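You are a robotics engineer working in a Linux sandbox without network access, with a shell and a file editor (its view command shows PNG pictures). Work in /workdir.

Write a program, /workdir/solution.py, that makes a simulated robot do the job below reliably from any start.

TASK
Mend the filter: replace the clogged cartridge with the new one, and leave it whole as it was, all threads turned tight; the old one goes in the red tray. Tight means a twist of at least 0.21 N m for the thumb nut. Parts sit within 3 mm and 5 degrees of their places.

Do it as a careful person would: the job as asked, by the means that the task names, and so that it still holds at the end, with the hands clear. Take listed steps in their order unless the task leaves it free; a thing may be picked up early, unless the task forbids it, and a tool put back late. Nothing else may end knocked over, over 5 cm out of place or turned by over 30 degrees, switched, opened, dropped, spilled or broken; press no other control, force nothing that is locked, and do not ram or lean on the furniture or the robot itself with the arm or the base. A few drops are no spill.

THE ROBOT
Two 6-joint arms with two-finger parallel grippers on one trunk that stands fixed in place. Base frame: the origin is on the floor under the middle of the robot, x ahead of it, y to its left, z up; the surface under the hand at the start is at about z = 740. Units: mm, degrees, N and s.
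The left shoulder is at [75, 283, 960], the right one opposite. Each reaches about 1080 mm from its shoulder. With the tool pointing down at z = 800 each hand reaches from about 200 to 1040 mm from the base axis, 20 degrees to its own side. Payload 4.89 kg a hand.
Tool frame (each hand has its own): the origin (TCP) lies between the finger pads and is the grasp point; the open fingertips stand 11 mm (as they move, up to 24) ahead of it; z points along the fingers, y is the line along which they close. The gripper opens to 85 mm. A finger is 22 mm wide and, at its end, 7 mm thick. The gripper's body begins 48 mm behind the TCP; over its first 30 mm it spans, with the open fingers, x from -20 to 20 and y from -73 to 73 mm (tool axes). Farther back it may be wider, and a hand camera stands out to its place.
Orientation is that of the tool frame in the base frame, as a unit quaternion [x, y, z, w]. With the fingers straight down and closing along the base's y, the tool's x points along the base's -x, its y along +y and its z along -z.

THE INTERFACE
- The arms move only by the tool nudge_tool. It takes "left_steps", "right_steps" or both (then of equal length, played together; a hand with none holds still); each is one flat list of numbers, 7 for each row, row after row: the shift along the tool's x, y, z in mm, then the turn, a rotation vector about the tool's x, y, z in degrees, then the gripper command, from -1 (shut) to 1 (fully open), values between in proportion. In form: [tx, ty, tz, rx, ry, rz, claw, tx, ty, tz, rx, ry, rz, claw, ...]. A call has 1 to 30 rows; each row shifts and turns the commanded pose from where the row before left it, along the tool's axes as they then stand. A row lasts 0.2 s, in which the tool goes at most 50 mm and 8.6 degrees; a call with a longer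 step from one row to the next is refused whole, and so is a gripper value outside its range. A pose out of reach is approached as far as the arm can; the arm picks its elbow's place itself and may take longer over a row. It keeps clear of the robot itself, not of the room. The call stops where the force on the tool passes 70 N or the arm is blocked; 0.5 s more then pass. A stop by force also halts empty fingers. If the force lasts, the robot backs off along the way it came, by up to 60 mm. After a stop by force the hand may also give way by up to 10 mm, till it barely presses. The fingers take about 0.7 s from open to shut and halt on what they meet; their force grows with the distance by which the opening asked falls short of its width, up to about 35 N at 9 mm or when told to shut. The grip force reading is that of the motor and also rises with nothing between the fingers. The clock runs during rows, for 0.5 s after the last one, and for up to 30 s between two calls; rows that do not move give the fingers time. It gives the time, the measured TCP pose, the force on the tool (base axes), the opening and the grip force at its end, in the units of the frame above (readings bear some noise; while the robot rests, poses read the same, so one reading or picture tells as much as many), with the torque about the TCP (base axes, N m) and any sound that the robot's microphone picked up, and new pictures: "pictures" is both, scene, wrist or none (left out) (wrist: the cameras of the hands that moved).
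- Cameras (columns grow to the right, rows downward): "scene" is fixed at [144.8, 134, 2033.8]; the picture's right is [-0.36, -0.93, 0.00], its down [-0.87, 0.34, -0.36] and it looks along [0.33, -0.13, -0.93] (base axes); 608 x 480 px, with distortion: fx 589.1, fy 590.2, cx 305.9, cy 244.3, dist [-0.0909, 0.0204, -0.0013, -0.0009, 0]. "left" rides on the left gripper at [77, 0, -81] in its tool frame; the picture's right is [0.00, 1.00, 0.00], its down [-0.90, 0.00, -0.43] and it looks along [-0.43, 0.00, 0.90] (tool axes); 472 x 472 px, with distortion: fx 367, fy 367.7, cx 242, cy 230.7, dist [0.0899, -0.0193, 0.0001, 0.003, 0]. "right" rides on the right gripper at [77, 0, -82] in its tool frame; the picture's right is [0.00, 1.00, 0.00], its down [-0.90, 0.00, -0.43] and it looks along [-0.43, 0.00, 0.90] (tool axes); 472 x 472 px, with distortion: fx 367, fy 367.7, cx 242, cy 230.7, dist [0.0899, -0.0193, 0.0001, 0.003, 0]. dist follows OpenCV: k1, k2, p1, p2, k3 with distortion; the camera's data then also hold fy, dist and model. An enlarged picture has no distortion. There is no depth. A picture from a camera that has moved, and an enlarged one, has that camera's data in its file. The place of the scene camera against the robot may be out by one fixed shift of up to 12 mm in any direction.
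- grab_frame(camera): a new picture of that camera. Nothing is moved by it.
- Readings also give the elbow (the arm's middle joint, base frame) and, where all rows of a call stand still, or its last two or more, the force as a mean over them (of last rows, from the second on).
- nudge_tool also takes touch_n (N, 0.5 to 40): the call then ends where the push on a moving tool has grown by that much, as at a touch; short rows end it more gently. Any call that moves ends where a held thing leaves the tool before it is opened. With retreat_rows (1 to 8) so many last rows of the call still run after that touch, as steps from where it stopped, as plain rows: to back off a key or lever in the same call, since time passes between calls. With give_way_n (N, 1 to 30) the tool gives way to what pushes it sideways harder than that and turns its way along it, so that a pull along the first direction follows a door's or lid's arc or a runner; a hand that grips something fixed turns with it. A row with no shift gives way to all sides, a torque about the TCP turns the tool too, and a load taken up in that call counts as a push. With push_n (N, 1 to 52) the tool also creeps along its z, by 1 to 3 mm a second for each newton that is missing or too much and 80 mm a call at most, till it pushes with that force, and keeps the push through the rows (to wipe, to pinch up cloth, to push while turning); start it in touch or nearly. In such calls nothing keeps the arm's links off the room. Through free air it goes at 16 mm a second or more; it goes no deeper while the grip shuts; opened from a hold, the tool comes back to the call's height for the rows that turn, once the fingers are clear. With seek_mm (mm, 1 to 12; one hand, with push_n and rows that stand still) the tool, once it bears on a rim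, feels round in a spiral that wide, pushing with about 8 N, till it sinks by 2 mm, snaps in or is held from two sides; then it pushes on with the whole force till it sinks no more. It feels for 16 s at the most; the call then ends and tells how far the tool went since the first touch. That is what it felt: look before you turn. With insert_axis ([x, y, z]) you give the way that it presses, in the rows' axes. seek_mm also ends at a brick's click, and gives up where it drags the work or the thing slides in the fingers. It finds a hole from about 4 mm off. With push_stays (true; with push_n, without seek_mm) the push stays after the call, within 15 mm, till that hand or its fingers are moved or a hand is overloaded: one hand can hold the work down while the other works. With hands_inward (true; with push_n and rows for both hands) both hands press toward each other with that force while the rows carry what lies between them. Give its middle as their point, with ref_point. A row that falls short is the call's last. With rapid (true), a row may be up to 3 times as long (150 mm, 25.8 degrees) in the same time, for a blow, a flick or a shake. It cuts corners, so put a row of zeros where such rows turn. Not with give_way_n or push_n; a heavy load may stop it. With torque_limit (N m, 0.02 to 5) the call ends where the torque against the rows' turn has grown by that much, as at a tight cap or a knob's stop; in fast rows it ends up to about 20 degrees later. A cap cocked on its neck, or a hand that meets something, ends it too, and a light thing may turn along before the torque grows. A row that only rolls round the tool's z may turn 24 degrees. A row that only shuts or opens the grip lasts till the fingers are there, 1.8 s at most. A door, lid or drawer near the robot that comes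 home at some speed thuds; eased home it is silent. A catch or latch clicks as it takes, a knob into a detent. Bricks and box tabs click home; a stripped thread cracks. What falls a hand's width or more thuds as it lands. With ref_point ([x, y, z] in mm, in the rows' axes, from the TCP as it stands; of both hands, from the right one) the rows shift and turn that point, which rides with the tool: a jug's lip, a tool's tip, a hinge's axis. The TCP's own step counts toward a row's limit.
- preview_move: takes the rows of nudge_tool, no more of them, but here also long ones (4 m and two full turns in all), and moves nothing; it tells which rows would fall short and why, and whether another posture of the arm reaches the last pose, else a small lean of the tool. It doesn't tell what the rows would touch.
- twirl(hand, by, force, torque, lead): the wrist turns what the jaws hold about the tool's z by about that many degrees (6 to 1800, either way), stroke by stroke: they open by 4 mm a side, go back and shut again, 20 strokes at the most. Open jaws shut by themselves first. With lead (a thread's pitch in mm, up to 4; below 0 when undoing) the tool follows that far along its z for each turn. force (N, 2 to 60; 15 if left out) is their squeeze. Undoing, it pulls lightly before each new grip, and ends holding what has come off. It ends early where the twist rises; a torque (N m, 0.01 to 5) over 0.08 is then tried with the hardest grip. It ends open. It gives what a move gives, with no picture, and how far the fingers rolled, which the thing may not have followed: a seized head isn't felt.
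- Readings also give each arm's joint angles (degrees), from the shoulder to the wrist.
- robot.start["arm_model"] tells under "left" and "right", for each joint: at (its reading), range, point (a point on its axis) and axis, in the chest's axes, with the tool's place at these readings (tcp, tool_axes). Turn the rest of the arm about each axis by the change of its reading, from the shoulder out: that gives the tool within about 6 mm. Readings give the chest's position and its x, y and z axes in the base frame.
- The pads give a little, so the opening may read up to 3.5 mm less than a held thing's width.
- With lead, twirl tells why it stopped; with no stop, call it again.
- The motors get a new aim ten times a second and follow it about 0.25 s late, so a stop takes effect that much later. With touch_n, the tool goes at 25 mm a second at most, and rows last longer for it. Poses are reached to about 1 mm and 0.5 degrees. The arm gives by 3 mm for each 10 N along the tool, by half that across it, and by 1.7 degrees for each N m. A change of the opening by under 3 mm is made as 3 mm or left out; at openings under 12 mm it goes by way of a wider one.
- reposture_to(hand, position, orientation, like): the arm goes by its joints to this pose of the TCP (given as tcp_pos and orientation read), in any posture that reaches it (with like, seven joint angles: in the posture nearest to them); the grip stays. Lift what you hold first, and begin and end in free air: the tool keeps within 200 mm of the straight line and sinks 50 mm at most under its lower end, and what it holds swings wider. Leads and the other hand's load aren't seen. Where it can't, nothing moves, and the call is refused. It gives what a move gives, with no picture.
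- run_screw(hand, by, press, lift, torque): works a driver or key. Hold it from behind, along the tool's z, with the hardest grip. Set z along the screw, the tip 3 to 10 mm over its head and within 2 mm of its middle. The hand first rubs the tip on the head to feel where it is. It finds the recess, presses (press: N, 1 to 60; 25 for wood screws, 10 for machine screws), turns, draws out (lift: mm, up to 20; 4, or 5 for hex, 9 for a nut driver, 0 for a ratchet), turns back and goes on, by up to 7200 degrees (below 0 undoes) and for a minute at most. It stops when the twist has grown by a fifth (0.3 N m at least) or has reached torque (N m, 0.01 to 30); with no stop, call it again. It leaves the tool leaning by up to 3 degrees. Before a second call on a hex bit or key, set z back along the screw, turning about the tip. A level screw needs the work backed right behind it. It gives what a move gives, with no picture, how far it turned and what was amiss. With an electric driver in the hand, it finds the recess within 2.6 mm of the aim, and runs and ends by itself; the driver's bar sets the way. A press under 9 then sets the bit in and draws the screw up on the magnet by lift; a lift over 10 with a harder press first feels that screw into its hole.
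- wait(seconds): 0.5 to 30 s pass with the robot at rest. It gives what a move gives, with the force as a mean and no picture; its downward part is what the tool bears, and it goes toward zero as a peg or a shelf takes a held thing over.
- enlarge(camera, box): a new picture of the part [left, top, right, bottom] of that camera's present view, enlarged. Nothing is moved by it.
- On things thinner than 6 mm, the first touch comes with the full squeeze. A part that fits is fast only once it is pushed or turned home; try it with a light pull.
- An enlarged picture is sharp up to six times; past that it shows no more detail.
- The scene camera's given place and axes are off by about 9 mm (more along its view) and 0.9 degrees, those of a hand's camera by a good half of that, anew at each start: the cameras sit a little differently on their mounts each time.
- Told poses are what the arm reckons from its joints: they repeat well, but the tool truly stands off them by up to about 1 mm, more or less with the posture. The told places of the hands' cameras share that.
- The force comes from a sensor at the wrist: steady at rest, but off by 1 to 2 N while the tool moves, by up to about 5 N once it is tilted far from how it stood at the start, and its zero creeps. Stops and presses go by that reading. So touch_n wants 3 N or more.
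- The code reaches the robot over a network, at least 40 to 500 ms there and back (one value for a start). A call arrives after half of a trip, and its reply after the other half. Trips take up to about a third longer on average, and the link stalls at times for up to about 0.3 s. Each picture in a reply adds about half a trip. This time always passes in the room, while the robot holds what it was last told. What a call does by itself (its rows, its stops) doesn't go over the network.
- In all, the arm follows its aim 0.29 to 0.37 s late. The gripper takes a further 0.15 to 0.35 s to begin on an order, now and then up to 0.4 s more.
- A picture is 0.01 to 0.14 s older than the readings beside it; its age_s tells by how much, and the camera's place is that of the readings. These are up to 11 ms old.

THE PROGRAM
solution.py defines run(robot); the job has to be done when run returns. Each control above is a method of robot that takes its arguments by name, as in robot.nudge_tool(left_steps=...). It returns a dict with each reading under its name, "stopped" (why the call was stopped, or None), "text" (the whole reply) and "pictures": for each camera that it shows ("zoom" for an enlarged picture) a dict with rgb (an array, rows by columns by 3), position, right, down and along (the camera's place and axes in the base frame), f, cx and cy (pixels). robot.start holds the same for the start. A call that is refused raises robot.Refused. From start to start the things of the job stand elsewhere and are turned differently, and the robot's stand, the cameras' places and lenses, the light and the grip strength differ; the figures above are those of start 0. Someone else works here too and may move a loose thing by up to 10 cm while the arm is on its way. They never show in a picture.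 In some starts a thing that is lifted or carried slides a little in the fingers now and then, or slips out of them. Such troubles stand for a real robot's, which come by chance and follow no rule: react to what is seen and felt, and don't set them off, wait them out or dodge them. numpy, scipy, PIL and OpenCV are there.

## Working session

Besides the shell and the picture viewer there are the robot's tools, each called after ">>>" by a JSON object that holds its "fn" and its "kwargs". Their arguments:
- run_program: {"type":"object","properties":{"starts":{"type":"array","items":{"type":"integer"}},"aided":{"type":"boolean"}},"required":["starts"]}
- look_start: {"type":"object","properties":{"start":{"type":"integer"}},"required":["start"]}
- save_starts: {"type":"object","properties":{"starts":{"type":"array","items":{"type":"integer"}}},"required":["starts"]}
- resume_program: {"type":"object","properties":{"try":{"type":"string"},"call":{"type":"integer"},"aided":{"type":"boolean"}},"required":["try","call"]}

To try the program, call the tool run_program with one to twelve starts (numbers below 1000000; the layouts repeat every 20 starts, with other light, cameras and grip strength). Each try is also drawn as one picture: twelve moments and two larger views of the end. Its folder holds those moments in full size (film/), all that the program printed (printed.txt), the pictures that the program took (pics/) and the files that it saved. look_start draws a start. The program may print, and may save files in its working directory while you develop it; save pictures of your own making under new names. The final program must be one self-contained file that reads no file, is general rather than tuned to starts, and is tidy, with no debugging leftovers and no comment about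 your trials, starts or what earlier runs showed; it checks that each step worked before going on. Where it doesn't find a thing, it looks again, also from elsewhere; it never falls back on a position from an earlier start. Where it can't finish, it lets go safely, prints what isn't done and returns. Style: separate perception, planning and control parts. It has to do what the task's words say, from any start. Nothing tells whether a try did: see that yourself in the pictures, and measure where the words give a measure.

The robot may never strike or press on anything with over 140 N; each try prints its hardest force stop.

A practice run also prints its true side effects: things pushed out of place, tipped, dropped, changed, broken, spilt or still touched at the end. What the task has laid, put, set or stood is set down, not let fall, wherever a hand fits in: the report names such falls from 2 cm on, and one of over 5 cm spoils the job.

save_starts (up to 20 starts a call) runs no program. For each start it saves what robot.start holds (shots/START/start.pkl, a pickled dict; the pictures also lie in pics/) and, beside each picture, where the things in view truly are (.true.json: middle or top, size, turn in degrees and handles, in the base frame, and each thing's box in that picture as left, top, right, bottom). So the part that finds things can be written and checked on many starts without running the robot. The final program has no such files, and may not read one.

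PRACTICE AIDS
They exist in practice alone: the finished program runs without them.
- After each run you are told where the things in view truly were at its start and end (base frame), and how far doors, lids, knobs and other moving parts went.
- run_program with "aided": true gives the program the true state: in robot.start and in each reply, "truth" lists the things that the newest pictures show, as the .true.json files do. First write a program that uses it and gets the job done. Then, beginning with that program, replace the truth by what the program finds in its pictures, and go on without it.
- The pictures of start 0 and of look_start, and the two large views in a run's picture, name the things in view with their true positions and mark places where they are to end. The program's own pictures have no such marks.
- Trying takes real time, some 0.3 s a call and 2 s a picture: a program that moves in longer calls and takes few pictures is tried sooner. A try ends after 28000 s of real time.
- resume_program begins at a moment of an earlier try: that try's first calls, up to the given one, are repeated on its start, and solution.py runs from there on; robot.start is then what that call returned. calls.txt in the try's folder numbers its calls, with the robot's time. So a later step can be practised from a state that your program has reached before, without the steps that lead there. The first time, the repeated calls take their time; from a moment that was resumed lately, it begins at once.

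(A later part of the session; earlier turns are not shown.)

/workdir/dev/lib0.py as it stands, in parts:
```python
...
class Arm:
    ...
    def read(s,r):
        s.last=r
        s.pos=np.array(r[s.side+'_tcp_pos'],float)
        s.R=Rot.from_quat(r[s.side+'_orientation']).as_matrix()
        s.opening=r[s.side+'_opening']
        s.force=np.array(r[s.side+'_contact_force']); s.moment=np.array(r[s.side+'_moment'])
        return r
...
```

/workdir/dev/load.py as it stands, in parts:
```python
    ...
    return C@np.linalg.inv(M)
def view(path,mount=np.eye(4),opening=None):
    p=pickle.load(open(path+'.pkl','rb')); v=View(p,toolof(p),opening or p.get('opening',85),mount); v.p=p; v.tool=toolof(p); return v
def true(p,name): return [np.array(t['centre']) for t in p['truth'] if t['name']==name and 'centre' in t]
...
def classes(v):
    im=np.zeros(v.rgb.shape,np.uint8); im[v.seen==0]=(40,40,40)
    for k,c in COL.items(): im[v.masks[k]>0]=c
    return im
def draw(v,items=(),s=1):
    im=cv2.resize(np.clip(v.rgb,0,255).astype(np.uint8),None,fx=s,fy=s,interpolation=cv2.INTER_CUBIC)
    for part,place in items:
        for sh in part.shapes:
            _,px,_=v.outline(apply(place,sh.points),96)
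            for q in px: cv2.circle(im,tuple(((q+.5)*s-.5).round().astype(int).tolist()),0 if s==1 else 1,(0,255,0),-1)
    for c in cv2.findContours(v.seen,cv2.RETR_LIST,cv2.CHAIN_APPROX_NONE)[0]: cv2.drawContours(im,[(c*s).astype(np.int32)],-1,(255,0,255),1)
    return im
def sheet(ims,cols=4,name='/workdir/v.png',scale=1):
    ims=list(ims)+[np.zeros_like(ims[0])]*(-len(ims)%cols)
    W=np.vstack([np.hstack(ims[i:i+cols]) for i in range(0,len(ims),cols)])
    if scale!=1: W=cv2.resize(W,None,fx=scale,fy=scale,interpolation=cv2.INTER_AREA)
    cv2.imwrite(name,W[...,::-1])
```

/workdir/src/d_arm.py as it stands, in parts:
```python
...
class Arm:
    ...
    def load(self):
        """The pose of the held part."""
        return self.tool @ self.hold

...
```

View /workdir/runs/012_start1/film.png

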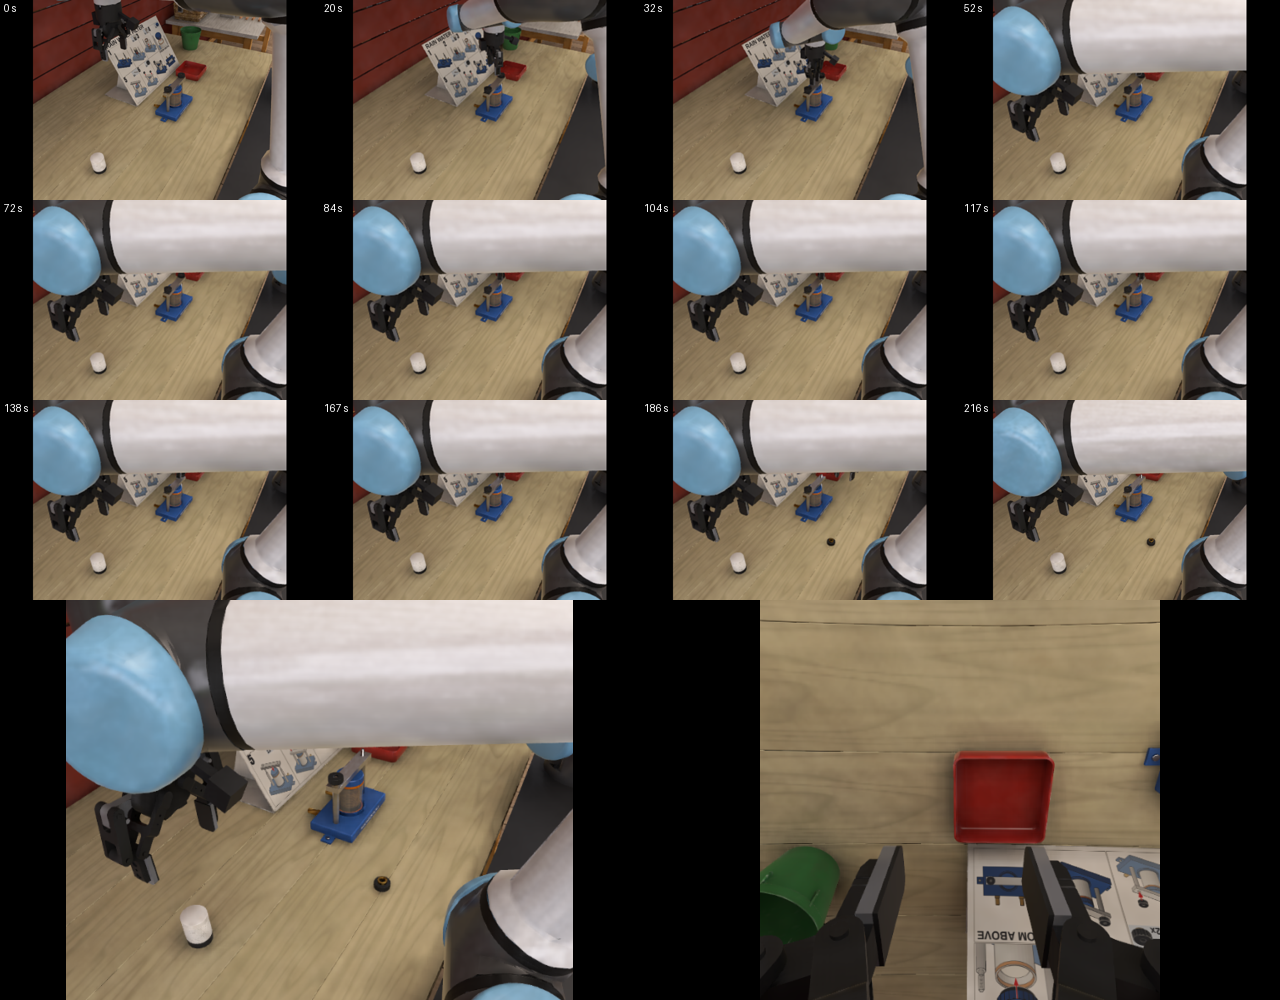

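```bash
cd /workdir && cat > dev/vv.py <<'E'
# usage: vv.py run n1 n2 ... [c] : montage of logged views (c = add class maps)
from load import *
d='/workdir/runs/'+sys.argv[1]; ims=[]
for n in sys.argv[2:]:
    if n=='c': continue
    if '/' in n: d='/workdir/runs/'+n.split('/')[0]; n=n.split('/')[1]
    v=view(f'{d}/v{int(n):03d}'); im=draw(v); cv2.putText(im,n,(12,28),0,0.7,(0,255,255),2); ims.append(im)
    if 'c' in sys.argv: ims.append(classes(v))
sheet(ims,cols=min(4,len(ims)),scale=0.75)
E
python3 - <<'E'
s=open('/workdir/dev/load.py').read()
s=s.replace("def view(path,mount=np.eye(4),opening=None):","def view(path,mount=None,opening=None):").replace("p.get('opening',85),mount)","p.get('opening',85),p.get('mount',np.eye(4)) if mount is None else mount)")
open('/workdir/dev/load.py','w').write(s)
E
grep -n "VIEW" runs/012_start3/log.txt | tail -32 | cut -c1-200; python3 dev/vv.py 012_start1 16 17 18 012_start3/$(ls runs/012_start3/v*.pkl | tail -1 | sed 's/.*v0*//;s/.pkl//')
```

```text
298:    VIEW v032 #260 clesle [623, -169, 776]; fillid [623, -169, 815]
311:    VIEW v033 #271 thunut [463, -40, 748]; clocar [583, 0, 792]
318:    VIEW v034 #276 clocar [698, -301, 963]; redtra [638, -300, 757]
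324:    VIEW v035 #280 clocar [636, -300, 774]; redtra [638, -300, 757]
331:    VIEW v036 #287 
337:    VIEW v037 #291 newcar [533, 378, 770]
346:    VIEW v038 #299 newcar [532, 378, 770]
353:    VIEW v039 #304 newcar [584, 0, 929]; thunut [463, -40, 748]
357:    VIEW v040 #307 newcar [583, 1, 812]; thunut [463, -40, 748]
372:    VIEW v041 #320 clesle [623, -169, 776]; fillid [623, -169, 815]
378:    VIEW v042 #324 clesle [623, -169, 776]; fillid [623, -169, 815]
384:    VIEW v043 #329 clesle [623, -169, 776]; fillid [623, -169, 815]
391:    VIEW v044 #334 newcar [583, 0, 792]; clesle [583, 0, 938]; fillid [583, 0, 977]; thunut [463, -40, 748]
395:    VIEW v045 #337 newcar [583, 0, 792]; clesle [584, -1, 865]; fillid [584, -1, 904]; thunut [463, -40, 748]
409:    VIEW v046 #349 clabar [503, -260, 746]
415:    VIEW v047 #353 clabar [503, -260, 746]
423:    VIEW v048 #360 clabar [502, -260, 746]
430:    VIEW v049 #365 newcar [583, 0, 792]; clesle [583, -1, 798]; fillid [583, -1, 837]; clabar [583, 0, 908]; thunut [463, -40, 748]
433:    VIEW v050 #367 newcar [583, 0, 792]; clesle [583, -1, 798]; fillid [583, -1, 837]; clabar [583, 0, 890]; thunut [463, -40, 748]
442:    VIEW v051 #374 newcar [583, 0, 792]; clesle [583, -1, 798]; fillid [583, -1, 837]; clabar [583, 0, 854]; thunut [472, -119, 748]; thunut [463, -40, 748]
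448:    VIEW v052 #378 newcar [583, 0, 792]; clesle [583, -1, 798]; fillid [583, -1, 837]; clabar [583, 0, 854]; thunut [472, -119, 748]; thunut [463, -40, 748]
457:    VIEW v053 #386 newcar [583, 0, 792]; clesle [583, -1, 798]; fillid [583, -1, 837]; clabar [583, 0, 854]; thunut [472, -119, 748]; thunut [462, -40, 749]
466:    VIEW v054 #392 newcar [583, 0, 792]; clesle [583, -1, 798]; fillid [583, -1, 837]; clabar [583, 0, 854]; thunut [472, -119, 748]; thunut [582, -61, 909]
471:    VIEW v055 #396 newcar [583, 0, 792]; clesle [583, -1, 798]; fillid [583, -1, 837]; clabar [583, 0, 854]; thunut [472, -119, 748]; thunut [583, -61, 891]
516:    VIEW v056 #439 thunut [472, -119, 748]; thunut [583, -60, 869]
522:    VIEW v057 #443 thunut [472, -119, 748]; thunut [583, -60, 869]
529:    VIEW v058 #449 thunut [472, -119, 749]; thunut [583, -60, 869]
538:    VIEW v059 #455 newcar [583, 0, 792]; clesle [583, -1, 798]; fillid [583, -1, 837]; clabar [583, 0, 854]; thunut [584, 60, 908]; thunut [583, -60, 869]
545:    VIEW v060 #461 newcar [583, 0, 792]; clesle [583, -1, 798]; fillid [583, -1, 837]; clabar [583, 0, 854]; thunut [584, 60, 891]; thunut [583, -60, 869]
552:    VIEW v061 #467 newcar [583, 0, 792]; clesle [583, -1, 798]; fillid [583, -1, 837]; clabar [583, 0, 854]; thunut [584, 60, 882]; thunut [583, -60, 869]
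556:    VIEW v062 #469 newcar [583, 0, 792]; clesle [583, -1, 798]; fillid [583, -1, 837]; clabar [583, 0, 854]; thunut [583, 60, 876]; thunut [583, -60, 869]
685:    VIEW v063 #593 newcar [583, 0, 792]; clesle [583, -1, 798]; fillid [583, -1, 837]; clabar [583, 0, 854]; thunut [583, 60, 869]; thunut [583, -60, 869]
```

View /workdir/v.png

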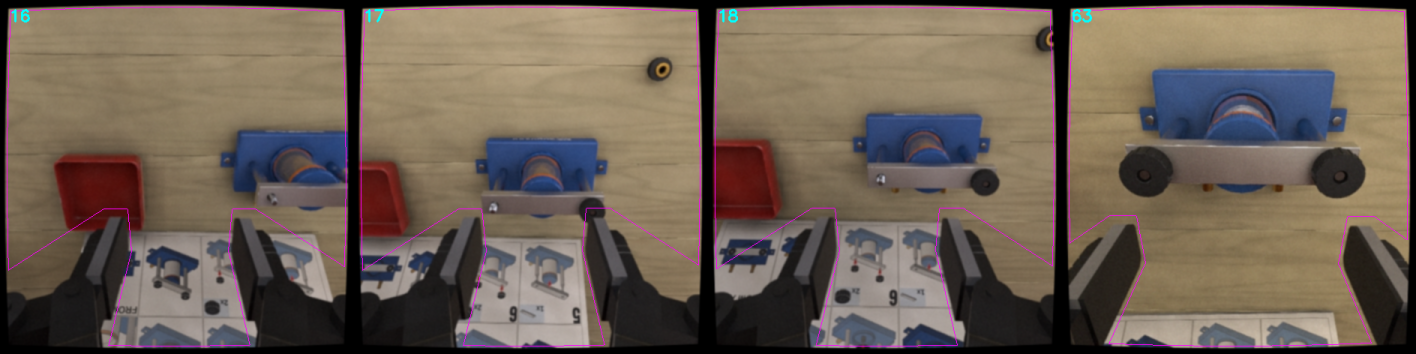

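```bash
cd /workdir && tail -22 runs/012_start0/log.txt | head -8 | cut -c1-200; echo; awk '/>> screw_on/{n++} n==2' runs/012_start0/log.txt | grep -v VIEW | cut -c1-175 | sed 's/stopped in row/S/' | head -120
```

```text
## 
    job.withdraw()
    ~~~~~~~~~~~~^^
  File "solution.py", line 1003, in withdraw
    self.rest(arm)
    ~~~~~~~~~^^^^^
  File "solution.py", line 665, in rest
    arm.travel(point, 0)

>> screw_on thumb nut
>> insert thumb nut
    #408 t882 r [583.2 109.7 929. ] yaw 90 tilt 0 w -55 d [ 0.71 -0.61 -0.89] op 30.0 F [0.8, -0.4, -0.1] Mz 0.03  
    #409 t884 r [583.2 109.6 928.6] yaw 200 tilt 0 w -165 d [ 0.71 -0.51 -0.49] op 30.0 F [1.0, 0.4, -0.1] Mz 0.02  
  = gauge thumb nut was [-1.42 -0.41 27.7 ] now [-2.06  0.11 27.92] z-axis [ 0.  0. -1.] yaw -104.9
    #411 t886 r [586.2 109.5 928.9] yaw 200 tilt -0 w -165 d [ 0.43 -0.09 -0.79] op 30.0 F [-0.4, 0.7, 0.3] Mz 0.02  
    #412 t888 r [585.4 110.  928.7] yaw 200 tilt 0 w -165 d [ 0.07  0.35 -0.59] op 30.0 F [0.1, 0.6, 0.3] Mz 0.04  
    #413 t889 r [586.2 109.5 928.7] yaw 200 tilt 0 w -165 d [ 0.07  0.35 -0.59] op 30.0 F [0.1, 0.6, 0.3] Mz 0.04  
    #414 t890 r [585.7 110.7 928.4] yaw 200 tilt 0 w -165 d [-0.23 -0.35 -0.29] op 30.0 F [0.7, 0.9, 0.0] Mz 0.03  
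    #415 t892 r [585.4 110.3 909.2] yaw 200 tilt 0 w -165 d [ 0.41 -0.41 -0.09] op 30.0 F [0.3, 0.3, 0.5] Mz 0.03  {'touch_n': 4}
  = gauge thumb nut was [-2.06  0.11 27.92] now [-2.01  0.26 28.06] z-axis [ 0.  0. -1.] yaw -104.9
    #417 t894 r [585.3 110.3 909.4] yaw 200 tilt 0 w -165 d [ 0.86 -0.62 -0.29] op 30.0 F [0.4, 0.1, 0.7] Mz 0.03  
    #418 t896 r [586.5 110.  909.1] yaw 200 tilt 0 w -165 d [-0.34 -0.19  0.01] op 30.0 F [0.0, 0.4, 0.3] Mz 0.02  
    #419 t897 r [585.7 110.3 909.2] yaw 200 tilt 0 w -165 d [-0.74 -0.19 -0.09] op 30.0 F [0.6, 0.3, 0.0] Mz 0.03  
    #420 t900 r [585.3 110.1 901.3] yaw 200 tilt 0 w -165 d [ 0.41 -0.08  0.  ] op 30.0 F [-0.6, -0.1, 1.1] Mz 0.03 S 7 (right hand): the force on the tool change
  = gauge thumb nut was [-2.01  0.26 28.06] now [-1.99  0.17 28.07] z-axis [ 0.  0. -1.] yaw -104.9
  = lower 5.2508841899849585
    SEEK #422 t904 r [584.6 109.9 895.5] yaw 200 tilt -0 w -165 d [0. 0. 0.] op 30.0 F [0.4, 0.3, 1.1] Mz 0.06 S 2 (right hand): it sank and bears again, or is he
  = gauge thumb nut was [-1.99  0.17 28.07] now [-2.43  0.34 28.4 ] z-axis [ 0.  0. -1.] yaw -104.9
    #424 t906 r [584.6 110.  895.5] yaw 200 tilt -0 w -165 d [ 0.  -0.1  0. ] op 30.0 F [0.3, 1.4, 0.7] Mz 0.08 S 2 (right hand): the force on the tool changed by
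  = lower -0.9044686605614061
    #425 t908 r [584.6 109.9 895.5] yaw 200 tilt -0 w -165 d [ 0.   0.  -1.2] op 30.0 F [0.4, 0.3, 3.0] Mz 0.05  
    #426 t912 r [584.3 110.1 894.1] yaw -130 tilt -0 w 165 d [ 0.29 -0.2  -0.95] op 30.0 F [-1.6, 0.2, 3.6] Mz 0.05  {'torque_limit': 0.15}
    #427 t914 r [584.4 110.1 894. ] yaw -130 tilt -0 w 165 d [ 0.19 -0.2  -0.85] op 39.6 F [0.4, -0.1, 0.7] Mz 0.02  
    #428 t915 r [583.8 109.  892.2] yaw -130 tilt -0 w 165 d [0.11 0.09 0.05] op 39.6 F [0.4, 0.2, -0.2] Mz 0.04  
    #429 t919 r [583.7 109.  891.9] yaw 200 tilt -0 w -165 d [0.21 0.09 0.35] op 39.6 F [0.7, 0.4, 0.2] Mz 0.03  
    #430 t921 r [583.5 109.3 892.1] yaw 200 tilt -0 w -165 d [ 0.41 -0.21  0.15] op 30.0 F [-0.1, 2.1, 0.5] Mz 0.03  
    #431 t925 r [583.5 109.5 891. ] yaw -130 tilt -0 w 165 d [ 0.4  -0.41  0.11] op 30.0 F [-0.3, 0.6, 0.0] Mz 0.05  {'torque_limit': 0.15}
    #432 t926 r [584.6 109.1 891. ] yaw -130 tilt -0 w 165 d [-0.7  -0.01  0.11] op 40.5 F [0.1, 0.4, -0.2] Mz 0.02  
    #433 t928 r [584.6 109.1 891. ] yaw -130 tilt -0 w 165 d [-0.69 -0.01  0.11] op 40.5 F [0.1, 0.4, -0.1] Mz 0.03  
    #434 t932 r [584.1 109.3 890.5] yaw 200 tilt -0 w -165 d [-0.19 -0.21  0.61] op 40.5 F [0.6, -0.2, 0.6] Mz 0.02  
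    #435 t933 r [584.1 109.7 890.6] yaw 200 tilt -0 w -165 d [-0.19 -0.61  0.51] op 30.0 F [0.1, 0.9, 0.7] Mz 0.02  
    #436 t938 r [583.6 109.8 889.2] yaw -130 tilt -0 w 165 d [ 0.3  -0.71  0.76] op 30.0 F [-0.7, 2.8, 0.3] Mz 0.06  {'torque_limit': 0.15}
    #437 t940 r [583.8 108.9 889.4] yaw -130 tilt -0 w 165 d [0.1  0.19 0.56] op 40.5 F [0.5, -0.1, 0.3] Mz 0.03  
    #438 t941 r [583.8 108.9 889.4] yaw -130 tilt -0 w 165 d [0.11 0.19 0.56] op 40.5 F [0.3, 0.1, 0.2] Mz 0.03  
    #439 t945 r [583.7 108.9 889.3] yaw 200 tilt -0 w -165 d [0.21 0.19 0.66] op 40.5 F [0.8, 0.2, 0.0] Mz 0.04  
    #440 t947 r [583.5 109.4 889.5] yaw 200 tilt -0 w -165 d [ 0.41 -0.31  0.46] op 30.0 F [-0.1, 2.7, 0.4] Mz 0.04  
    #441 t951 r [583.5 109.2 888.4] yaw -130 tilt -0 w 165 d [ 0.4  -0.11  0.42] op 30.0 F [-2.4, 0.6, 2.9] Mz 0.05  {'torque_limit': 0.15}
    #442 t953 r [583.4 109.2 888.4] yaw -130 tilt -0 w 165 d [ 0.5  -0.11  0.42] op 40.5 F [0.5, 0.0, 0.0] Mz 0.03  
    #443 t954 r [583.4 109.2 888.4] yaw -130 tilt -0 w 165 d [ 0.51 -0.11  0.42] op 40.5 F [0.5, -0.1, -0.1] Mz 0.03  
    #444 t958 r [583.9 109.  887.6] yaw 200 tilt -0 w -165 d [0.01 0.09 1.22] op 40.5 F [0.2, 0.2, 0.1] Mz 0.02  
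    #445 t960 r [583.7 109.4 887.6] yaw 200 tilt -0 w -166 d [ 0.21 -0.31  1.22] op 29.7 F [-0.3, 1.9, 0.5] Mz 0.03  
    #446 t964 r [583.8 109.6 886.4] yaw -130 tilt -0 w 165 d [ 0.1  -0.51  1.27] op 29.7 F [0.8, 3.4, -0.2] Mz 0.05  {'torque_limit': 0.15}
    #447 t966 r [583.7 109.3 886.3] yaw -130 tilt -0 w 165 d [ 0.2  -0.21  1.37] op 40.5 F [0.4, -0.2, 0.2] Mz 0.01  
    #448 t967 r [583.8 109.3 886.3] yaw -130 tilt -0 w 165 d [ 0.11 -0.21  1.37] op 40.5 F [0.3, -0.4, 0.5] Mz 0.01  
    #449 t971 r [584.1 108.8 886.4] yaw 200 tilt -0 w -165 d [-0.19  0.29  1.27] op 40.5 F [-0.2, 0.1, 0.1] Mz 0.04  
    #450 t973 r [584.  109.6 886.5] yaw 200 tilt -0 w -165 d [-0.09 -0.51  1.17] op 29.7 F [-0.7, 2.5, 1.0] Mz 0.03  
    #451 t977 r [583.6 109.7 885.4] yaw -130 tilt -0 w 165 d [ 0.31 -0.61  1.5 ] op 29.7 F [-1.1, 3.7, 1.8] Mz 0.03  {'torque_limit': 0.15}
    #452 t979 r [583.6 109.7 885.4] yaw -130 tilt -0 w 166 d [ 0.31 -0.61  1.5 ] op 40.5 F [0.5, -0.1, 0.2] Mz 0.02  
    #453 t980 r [583.6 109.7 885.4] yaw -130 tilt -0 w 166 d [ 0.31 -0.61  1.5 ] op 40.5 F [0.6, 0.1, 0.3] Mz 0.01  
    #454 t984 r [583.6 108.8 885. ] yaw 201 tilt -0 w -166 d [0.31 0.29 1.9 ] op 40.5 F [0.4, 0.3, -0.1] Mz 0.03  
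    #455 t986 r [583.4 109.3 885.2] yaw 201 tilt -0 w -166 d [ 0.51 -0.21  1.7 ] op 29.7 F [-0.1, 2.5, -0.1] Mz 0.03  
    #456 t993 r [583.6 109.3 884.6] yaw 47 tilt -0 w -12 d [0. 0. 0.] op 29.7 F [0.5, 1.0, 0.3] Mz 0.0 S 24 (right hand): the torque grew by the amount asked; t {
    #457 t995 r [583.6 109.3 884.6] yaw 47 tilt -0 w -13 d [0. 0. 0.] op 40.5 F [0.4, 0.2, 0.3] Mz 0.02  
    #458 t996 r [583.5 109.3 934.7] yaw 47 tilt -0 w -13 d [ 0.1  0.  -0.1] op 40.5 F [-0.1, -0.2, 0.1] Mz 0.02  
>> tighten thumb nut
    #459 t998 r [583.4 109.3 940.4] yaw 47 tilt -0 w -13 d [0.2 0.  0. ] op 40.5 F [1.2, 0.4, -0.5] Mz 0.02  
    #460 t1000 r [583.5 109.3 940.5] yaw 0 tilt 0 w 34 d [ 0.41 -0.21 -0.1 ] op 40.5 F [0.6, -0.1, -0.1] Mz 0.02  
    #461 t1002 r [583.5 109.3 940.5] yaw 0 tilt 0 w 34 d [ 0.41 -0.21 -0.1 ] op 46.5 F [0.5, -0.2, 0.1] Mz 0.02  
    #462 t1003 r [583.5 109.3 940.5] yaw 34 tilt 0 w 0 d [ 0.41 -0.21 -0.1 ] op 46.5 F [0.6, 0.2, -1.0] Mz 0.01  
    #463 t1004 r [584.3 108.7 940. ] yaw 34 tilt 0 w 0 d [0.02 0.19 0.4 ] op 46.5 F [0.5, 0.4, -0.7] Mz 0.01  
    #464 t1006 r [584.3 108.8 940.1] yaw 34 tilt 0 w 0 d [-0.78  0.69  0.3 ] op 46.5 F [0.7, 0.3, -0.9] Mz 0.01  
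    #465 t1007 r [583.2 109.2 940.1] yaw 34 tilt 0 w 0 d [0.32 0.19 0.3 ] op 46.5 F [-0.1, 0.5, 0.0] Mz 0.01  
    #466 t1008 r [583.3 109.2 940.1] yaw 34 tilt 0 w 0 d [ 1.32 -0.21  0.3 ] op 46.5 F [0.0, 0.3, 0.0] Mz 0.01  
    #467 t1012 r [584.4 109.  887.1] yaw 34 tilt 0 w 0 d [-0.49  0.09 -0.2 ] op 46.5 F [0.6, 0.2, 0.6] Mz 0.03  {'touch_n': 6}
    #468 t1013 r [583.3 109.3 886.9] yaw 34 tilt 0 w 0 d [ 0.12 -0.11  0.  ] op 46.5 F [0.6, -0.2, 0.8] Mz 0.02  
    #469 t1014 r [584.  109.  886.8] yaw 34 tilt 0 w 0 d [ 0.52 -0.11  0.1 ] op 46.5 F [0.5, -0.1, 0.9] Mz 0.02  
    #470 t1016 r [583.9 109.  886.8] yaw 124 tilt 0 w -90 d [0.01 0.09 0.1 ] op 46.5 F [0.2, 0.2, 0.2] Mz 0.04  
    #471 t1018 r [583.9 109.  886.8] yaw 124 tilt 0 w -90 d [0.01 0.09 0.1 ] op 46.5 F [0.3, 0.1, 0.4] Mz 0.04  
    #472 t1021 r [583.7 108.9 886.9] yaw 124 tilt 0 w -90 d [0.21 0.19 0.  ] op 29.7 F [-0.8, -0.5, 0.4] Mz 0.03  
    #473 t1022 r [583.7 108.9 886.9] yaw 120 tilt 0 w -86 d [0.21 0.19 0.  ] op 29.7 F [0.4, -0.3, 0.3] Mz 0.05  
    #474 t1024 r [583.7 108.8 886.9] yaw 116 tilt 0 w -82 d [0.21 0.29 0.  ] op 29.7 F [0.4, 0.1, 0.2] Mz 0.05  
    #475 t1026 r [583.6 108.8 886.9] yaw 112 tilt 0 w -78 d [0.31 0.29 0.  ] op 29.7 F [-0.9, -3.4, 0.6] Mz 0.07  
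    #476 t1028 r [583.6 108.8 886.8] yaw 108 tilt 0 w -74 d [0.31 0.29 0.1 ] op 29.7 F [-0.1, -2.5, -0.3] Mz 0.06  
    #477 t1030 r [583.6 108.9 886.8] yaw 104 tilt 0 w -70 d [0.31 0.19 0.1 ] op 29.7 F [-0.3, -3.2, -0.2] Mz 0.14  
    #478 t1031 r [583.5 109.1 886.6] yaw 100 tilt 0 w -66 d [ 0.41 -0.01  0.3 ] op 29.7 F [-1.2, -2.5, 0.1] Mz 0.14  
    #479 t1033 r [583.6 109.3 886.4] yaw 96 tilt 0 w -62 d [ 0.31 -0.21  0.5 ] op 29.1 F [1.2, 1.7, 0.5] Mz 0.11  
    #480 t1035 r [583.6 109.2 886.4] yaw 92 tilt 0 w -58 d [ 0.31 -0.11  0.5 ] op 29.1 F [0.0, -0.7, 0.3] Mz 0.23  
    #481 t1037 r [583.6 109.3 886.3] yaw 89 tilt 0 w -56 d [ 0.31 -0.21  0.6 ] op 28.8 F [0.3, 0.1, 0.8] Mz 0.35  
    #482 t1038 r [583.6 109.3 886.3] yaw 88 tilt 0 w -54 d [ 0.31 -0.21  0.6 ] op 28.8 F [2.0, 0.2, 0.2] Mz 0.32  
    #483 t1040 r [583.6 109.3 886.3] yaw 86 tilt 0 w -53 d [ 0.31 -0.21  0.6 ] op 28.8 F [2.0, 0.2, 0.3] Mz 0.29  
    #484 t1042 r [583.6 109.3 886.3] yaw 85 tilt 0 w -52 d [ 0.31 -0.21  0.6 ] op 28.8 F [0.6, 0.0, 0.5] Mz 0.34  
    #485 t1043 r [583.6 109.2 886.2] yaw 83 tilt 0 w -50 d [ 0.31 -0.11  0.7 ] op 28.8 F [-1.3, -0.3, 1.5] Mz 0.48  
    #486 t1045 r [583.5 109.3 886.2] yaw 83 tilt 0 w -50 d [ 0.41 -0.21  0.7 ] op 45.9 F [0.4, -0.1, 0.5] Mz 0.02  
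    #487 t1047 r [584.3 109.3 936.3] yaw 83 tilt 0 w -50 d [-0.39 -0.21  0.6 ] op 45.9 F [0.1, -0.2, -0.1] Mz 0.02  
>> tighten thumb nut
    #488 t1048 r [584.3 109.2 939.6] yaw 83 tilt 0 w -50 d [-0.39 -0.11  0.8 ] op 45.9 F [0.5, 0.0, -0.2] Mz 0.01  
    #489 t1052 r [586.8 -10.9 940.3] yaw 0 tilt 0 w 25 d [-2.93 -0.01  0.1 ] op 45.9 F [0.4, 0.4, 0.2] Mz 0.03  
    #490 t1053 r [586.7 -10.9 940.3] yaw 25 tilt 0 w 0 d [-2.83 -0.01  0.1 ] op 45.9 F [0.6, 0.7, 0.4] Mz 0.03  
    #491 t1054 r [583.6 -10.7 940.2] yaw 25 tilt 0 w 0 d [-2.55 -0.21  0.2 ] op 45.9 F [0.8, -0.6, -0.5] Mz 0.02  
    #492 t1058 r [583.8 -10.8 885.5] yaw 25 tilt -0 w 0 d [ 0.07 -0.11  1.4 ] op 45.9 F [0.5, 0.0, 0.2] Mz 0.04  {'touch_n': 6}
    #493 t1060 r [584.  -10.8 885.6] yaw 115 tilt 0 w -90 d [-0.13 -0.11  1.3 ] op 45.9 F [0.3, 0.3, -0.1] Mz 0.04  
    #494 t1062 r [584.1 -10.8 885.6] yaw 115 tilt 0 w -90 d [-0.23 -0.11  1.3 ] op 45.9 F [0.6, 0.4, 0.0] Mz 0.04  
    #495 t1064 r [583.7 -11.  885.7] yaw 115 tilt 0 w -90 d [0.17 0.09 1.2 ] op 30.0 F [-1.7, -0.3, 0.3] Mz 0.03  
    #496 t1066 r [583.6 -11.  885.7] yaw 111 tilt 0 w -86 d [0.27 0.09 1.2 ] op 30.0 F [-0.2, 0.6, 0.5] Mz 0.05  
    #497 t1068 r [583.6 -11.  885.7] yaw 107 tilt 0 w -82 d [0.27 0.09 1.2 ] op 30.0 F [0.4, 0.6, 1.1] Mz 0.07  
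    #498 t1069 r [583.6 -11.1 885.7] yaw 103 tilt 0 w -78 d [0.27 0.19 1.2 ] op 30.0 F [-0.2, -0.2, 0.7] Mz 0.05  
    #499 t1071 r [583.6 -11.1 885.7] yaw 99 tilt 0 w -74 d [0.27 0.19 1.2 ] op 30.0 F [-0.2, 0.0, 0.4] Mz 0.07  
    #500 t1073 r [583.5 -11.  885.6] yaw 95 tilt 0 w -70 d [0.37 0.09 1.3 ] op 30.0 F [0.9, 0.2, 0.6] Mz 0.07  
    #501 t1075 r [583.5 -11.  885.6] yaw 91 tilt 0 w -66 d [0.37 0.09 1.3 ] op 30.0 F [0.4, -0.3, 0.3] Mz 0.06  
    #502 t1076 r [583.5 -11.  885.6] yaw 87 tilt 0 w -62 d [0.37 0.09 1.3 ] op 30.0 F [1.0, 0.6, -0.2] Mz 0.09  
    #503 t1078 r [583.4 -11.  885.6] yaw 83 tilt 0 w -58 d [0.47 0.09 1.3 ] op 30.0 F [-0.7, -0.4, -0.5] Mz 0.11  
    #504 t1080 r [583.4 -11.1 885.6] yaw 79 tilt 0 w -54 d [0.47 0.19 1.3 ] op 30.0 F [-0.1, -0.1, 1.5] Mz 0.23  
    #505 t1082 r [583.4 -11.1 885.6] yaw 77 tilt 0 w -52 d [0.47 0.19 1.3 ] op 30.0 F [0.3, -0.1, -0.2] Mz 0.24  
    #506 t1083 r [583.4 -11.  885.6] yaw 74 tilt 0 w -50 d [0.47 0.09 1.3 ] op 29.7 F [0.0, -0.5, 1.4] Mz 0.35  
    #507 t1085 r [583.4 -11.  885.6] yaw 73 tilt 0 w -48 d [0.47 0.09 1.3 ] op 29.7 F [-0.7, -0.3, 1.5] Mz 0.32  
    #508 t1087 r [583.3 -11.  885.5] yaw 71 tilt 0 w -47 d [0.57 0.09 1.4 ] op 29.7 F [0.9, 0.2, 0.0] Mz 0.19  
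    #509 t1088 r [583.3 -10.9 885.5] yaw 68 tilt 0 w -43 d [ 0.57 -0.01  1.4 ] op 29.7 F [0.8, 0.5, 0.2] Mz 0.18  
    #510 t1090 r [583.3 -10.9 885.5] yaw 64 tilt 0 w -39 d [ 0.57 -0.01  1.4 ] op 29.1 F [0.8, -0.4, 0.5] Mz 0.24  
    #511 t1092 r [583.4 -10.8 885.5] yaw 62 tilt 0 w -37 d [ 0.47 -0.11  1.4 ] op 28.8 F [0.3, -0.7, 0.9] Mz 0.2  
    #512 t1094 r [583.4 -10.7 885.5] yaw 59 tilt 0 w -34 d [ 0.47 -0.21  1.4 ] op 28.8 F [0.3, -1.1, 0.7] Mz 0.26  
    #513 t1095 r [583.4 -10.7 885.4] yaw 57 tilt 0 w -32 d [ 0.47 -0.21  1.5 ] op 28.8 F [0.0, 0.3, 0.0] Mz 0.43  
    #514 t1097 r [583.4 -10.7 885.5] yaw 57 tilt 0 w -31 d [ 0.47 -0.21  1.4 ] op 45.9 F [0.2, 0.0, -0.1] Mz 0.02  
    #515 t1099 r [583.3 -10.6 935.9] yaw 57 tilt -0 w -31 d [ 0.57 -0.31  1.  ] op 45.9 F [0.3, 0.3, 0.0] Mz 0.02  
>> tighten thumb nut
    #516 t1100 r [583.9 -11.  939.5] yaw 57 tilt -0 w -31 d [-0.03  0.09  0.9 ] op 45.9 F [0.3, -0.1, -0.1] Mz 0.03  
    #517 t1103 r [581.7 109.3 939.2] yaw -0 tilt 0 w 34 d [ 2.21 -0.21  1.2 ] op 45.9 F [0.5, 0.0, -0.1] Mz 0.03  
    #518 t1104 r [581.7 109.3 939.6] yaw 34 tilt 0 w -0 d [ 2.21 -0.21  0.8 ] op 45.9 F [0.0, -0.1, -0.1] Mz 0.04  
    #519 t1106 r [583.8 108.8 939.6] yaw 34 tilt 0 w -0 d [2.32 0.09 0.8 ] op 45.9 F [0.0, 0.0, -0.7] Mz 0.04  
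    #520 t1109 r [583.7 108.4 886.1] yaw 34 tilt 0 w -0 d [0.21 0.69 0.8 ] op 45.9 F [0.3, 0.0, 0.4] Mz 0.03  {'touch_n': 6}
```

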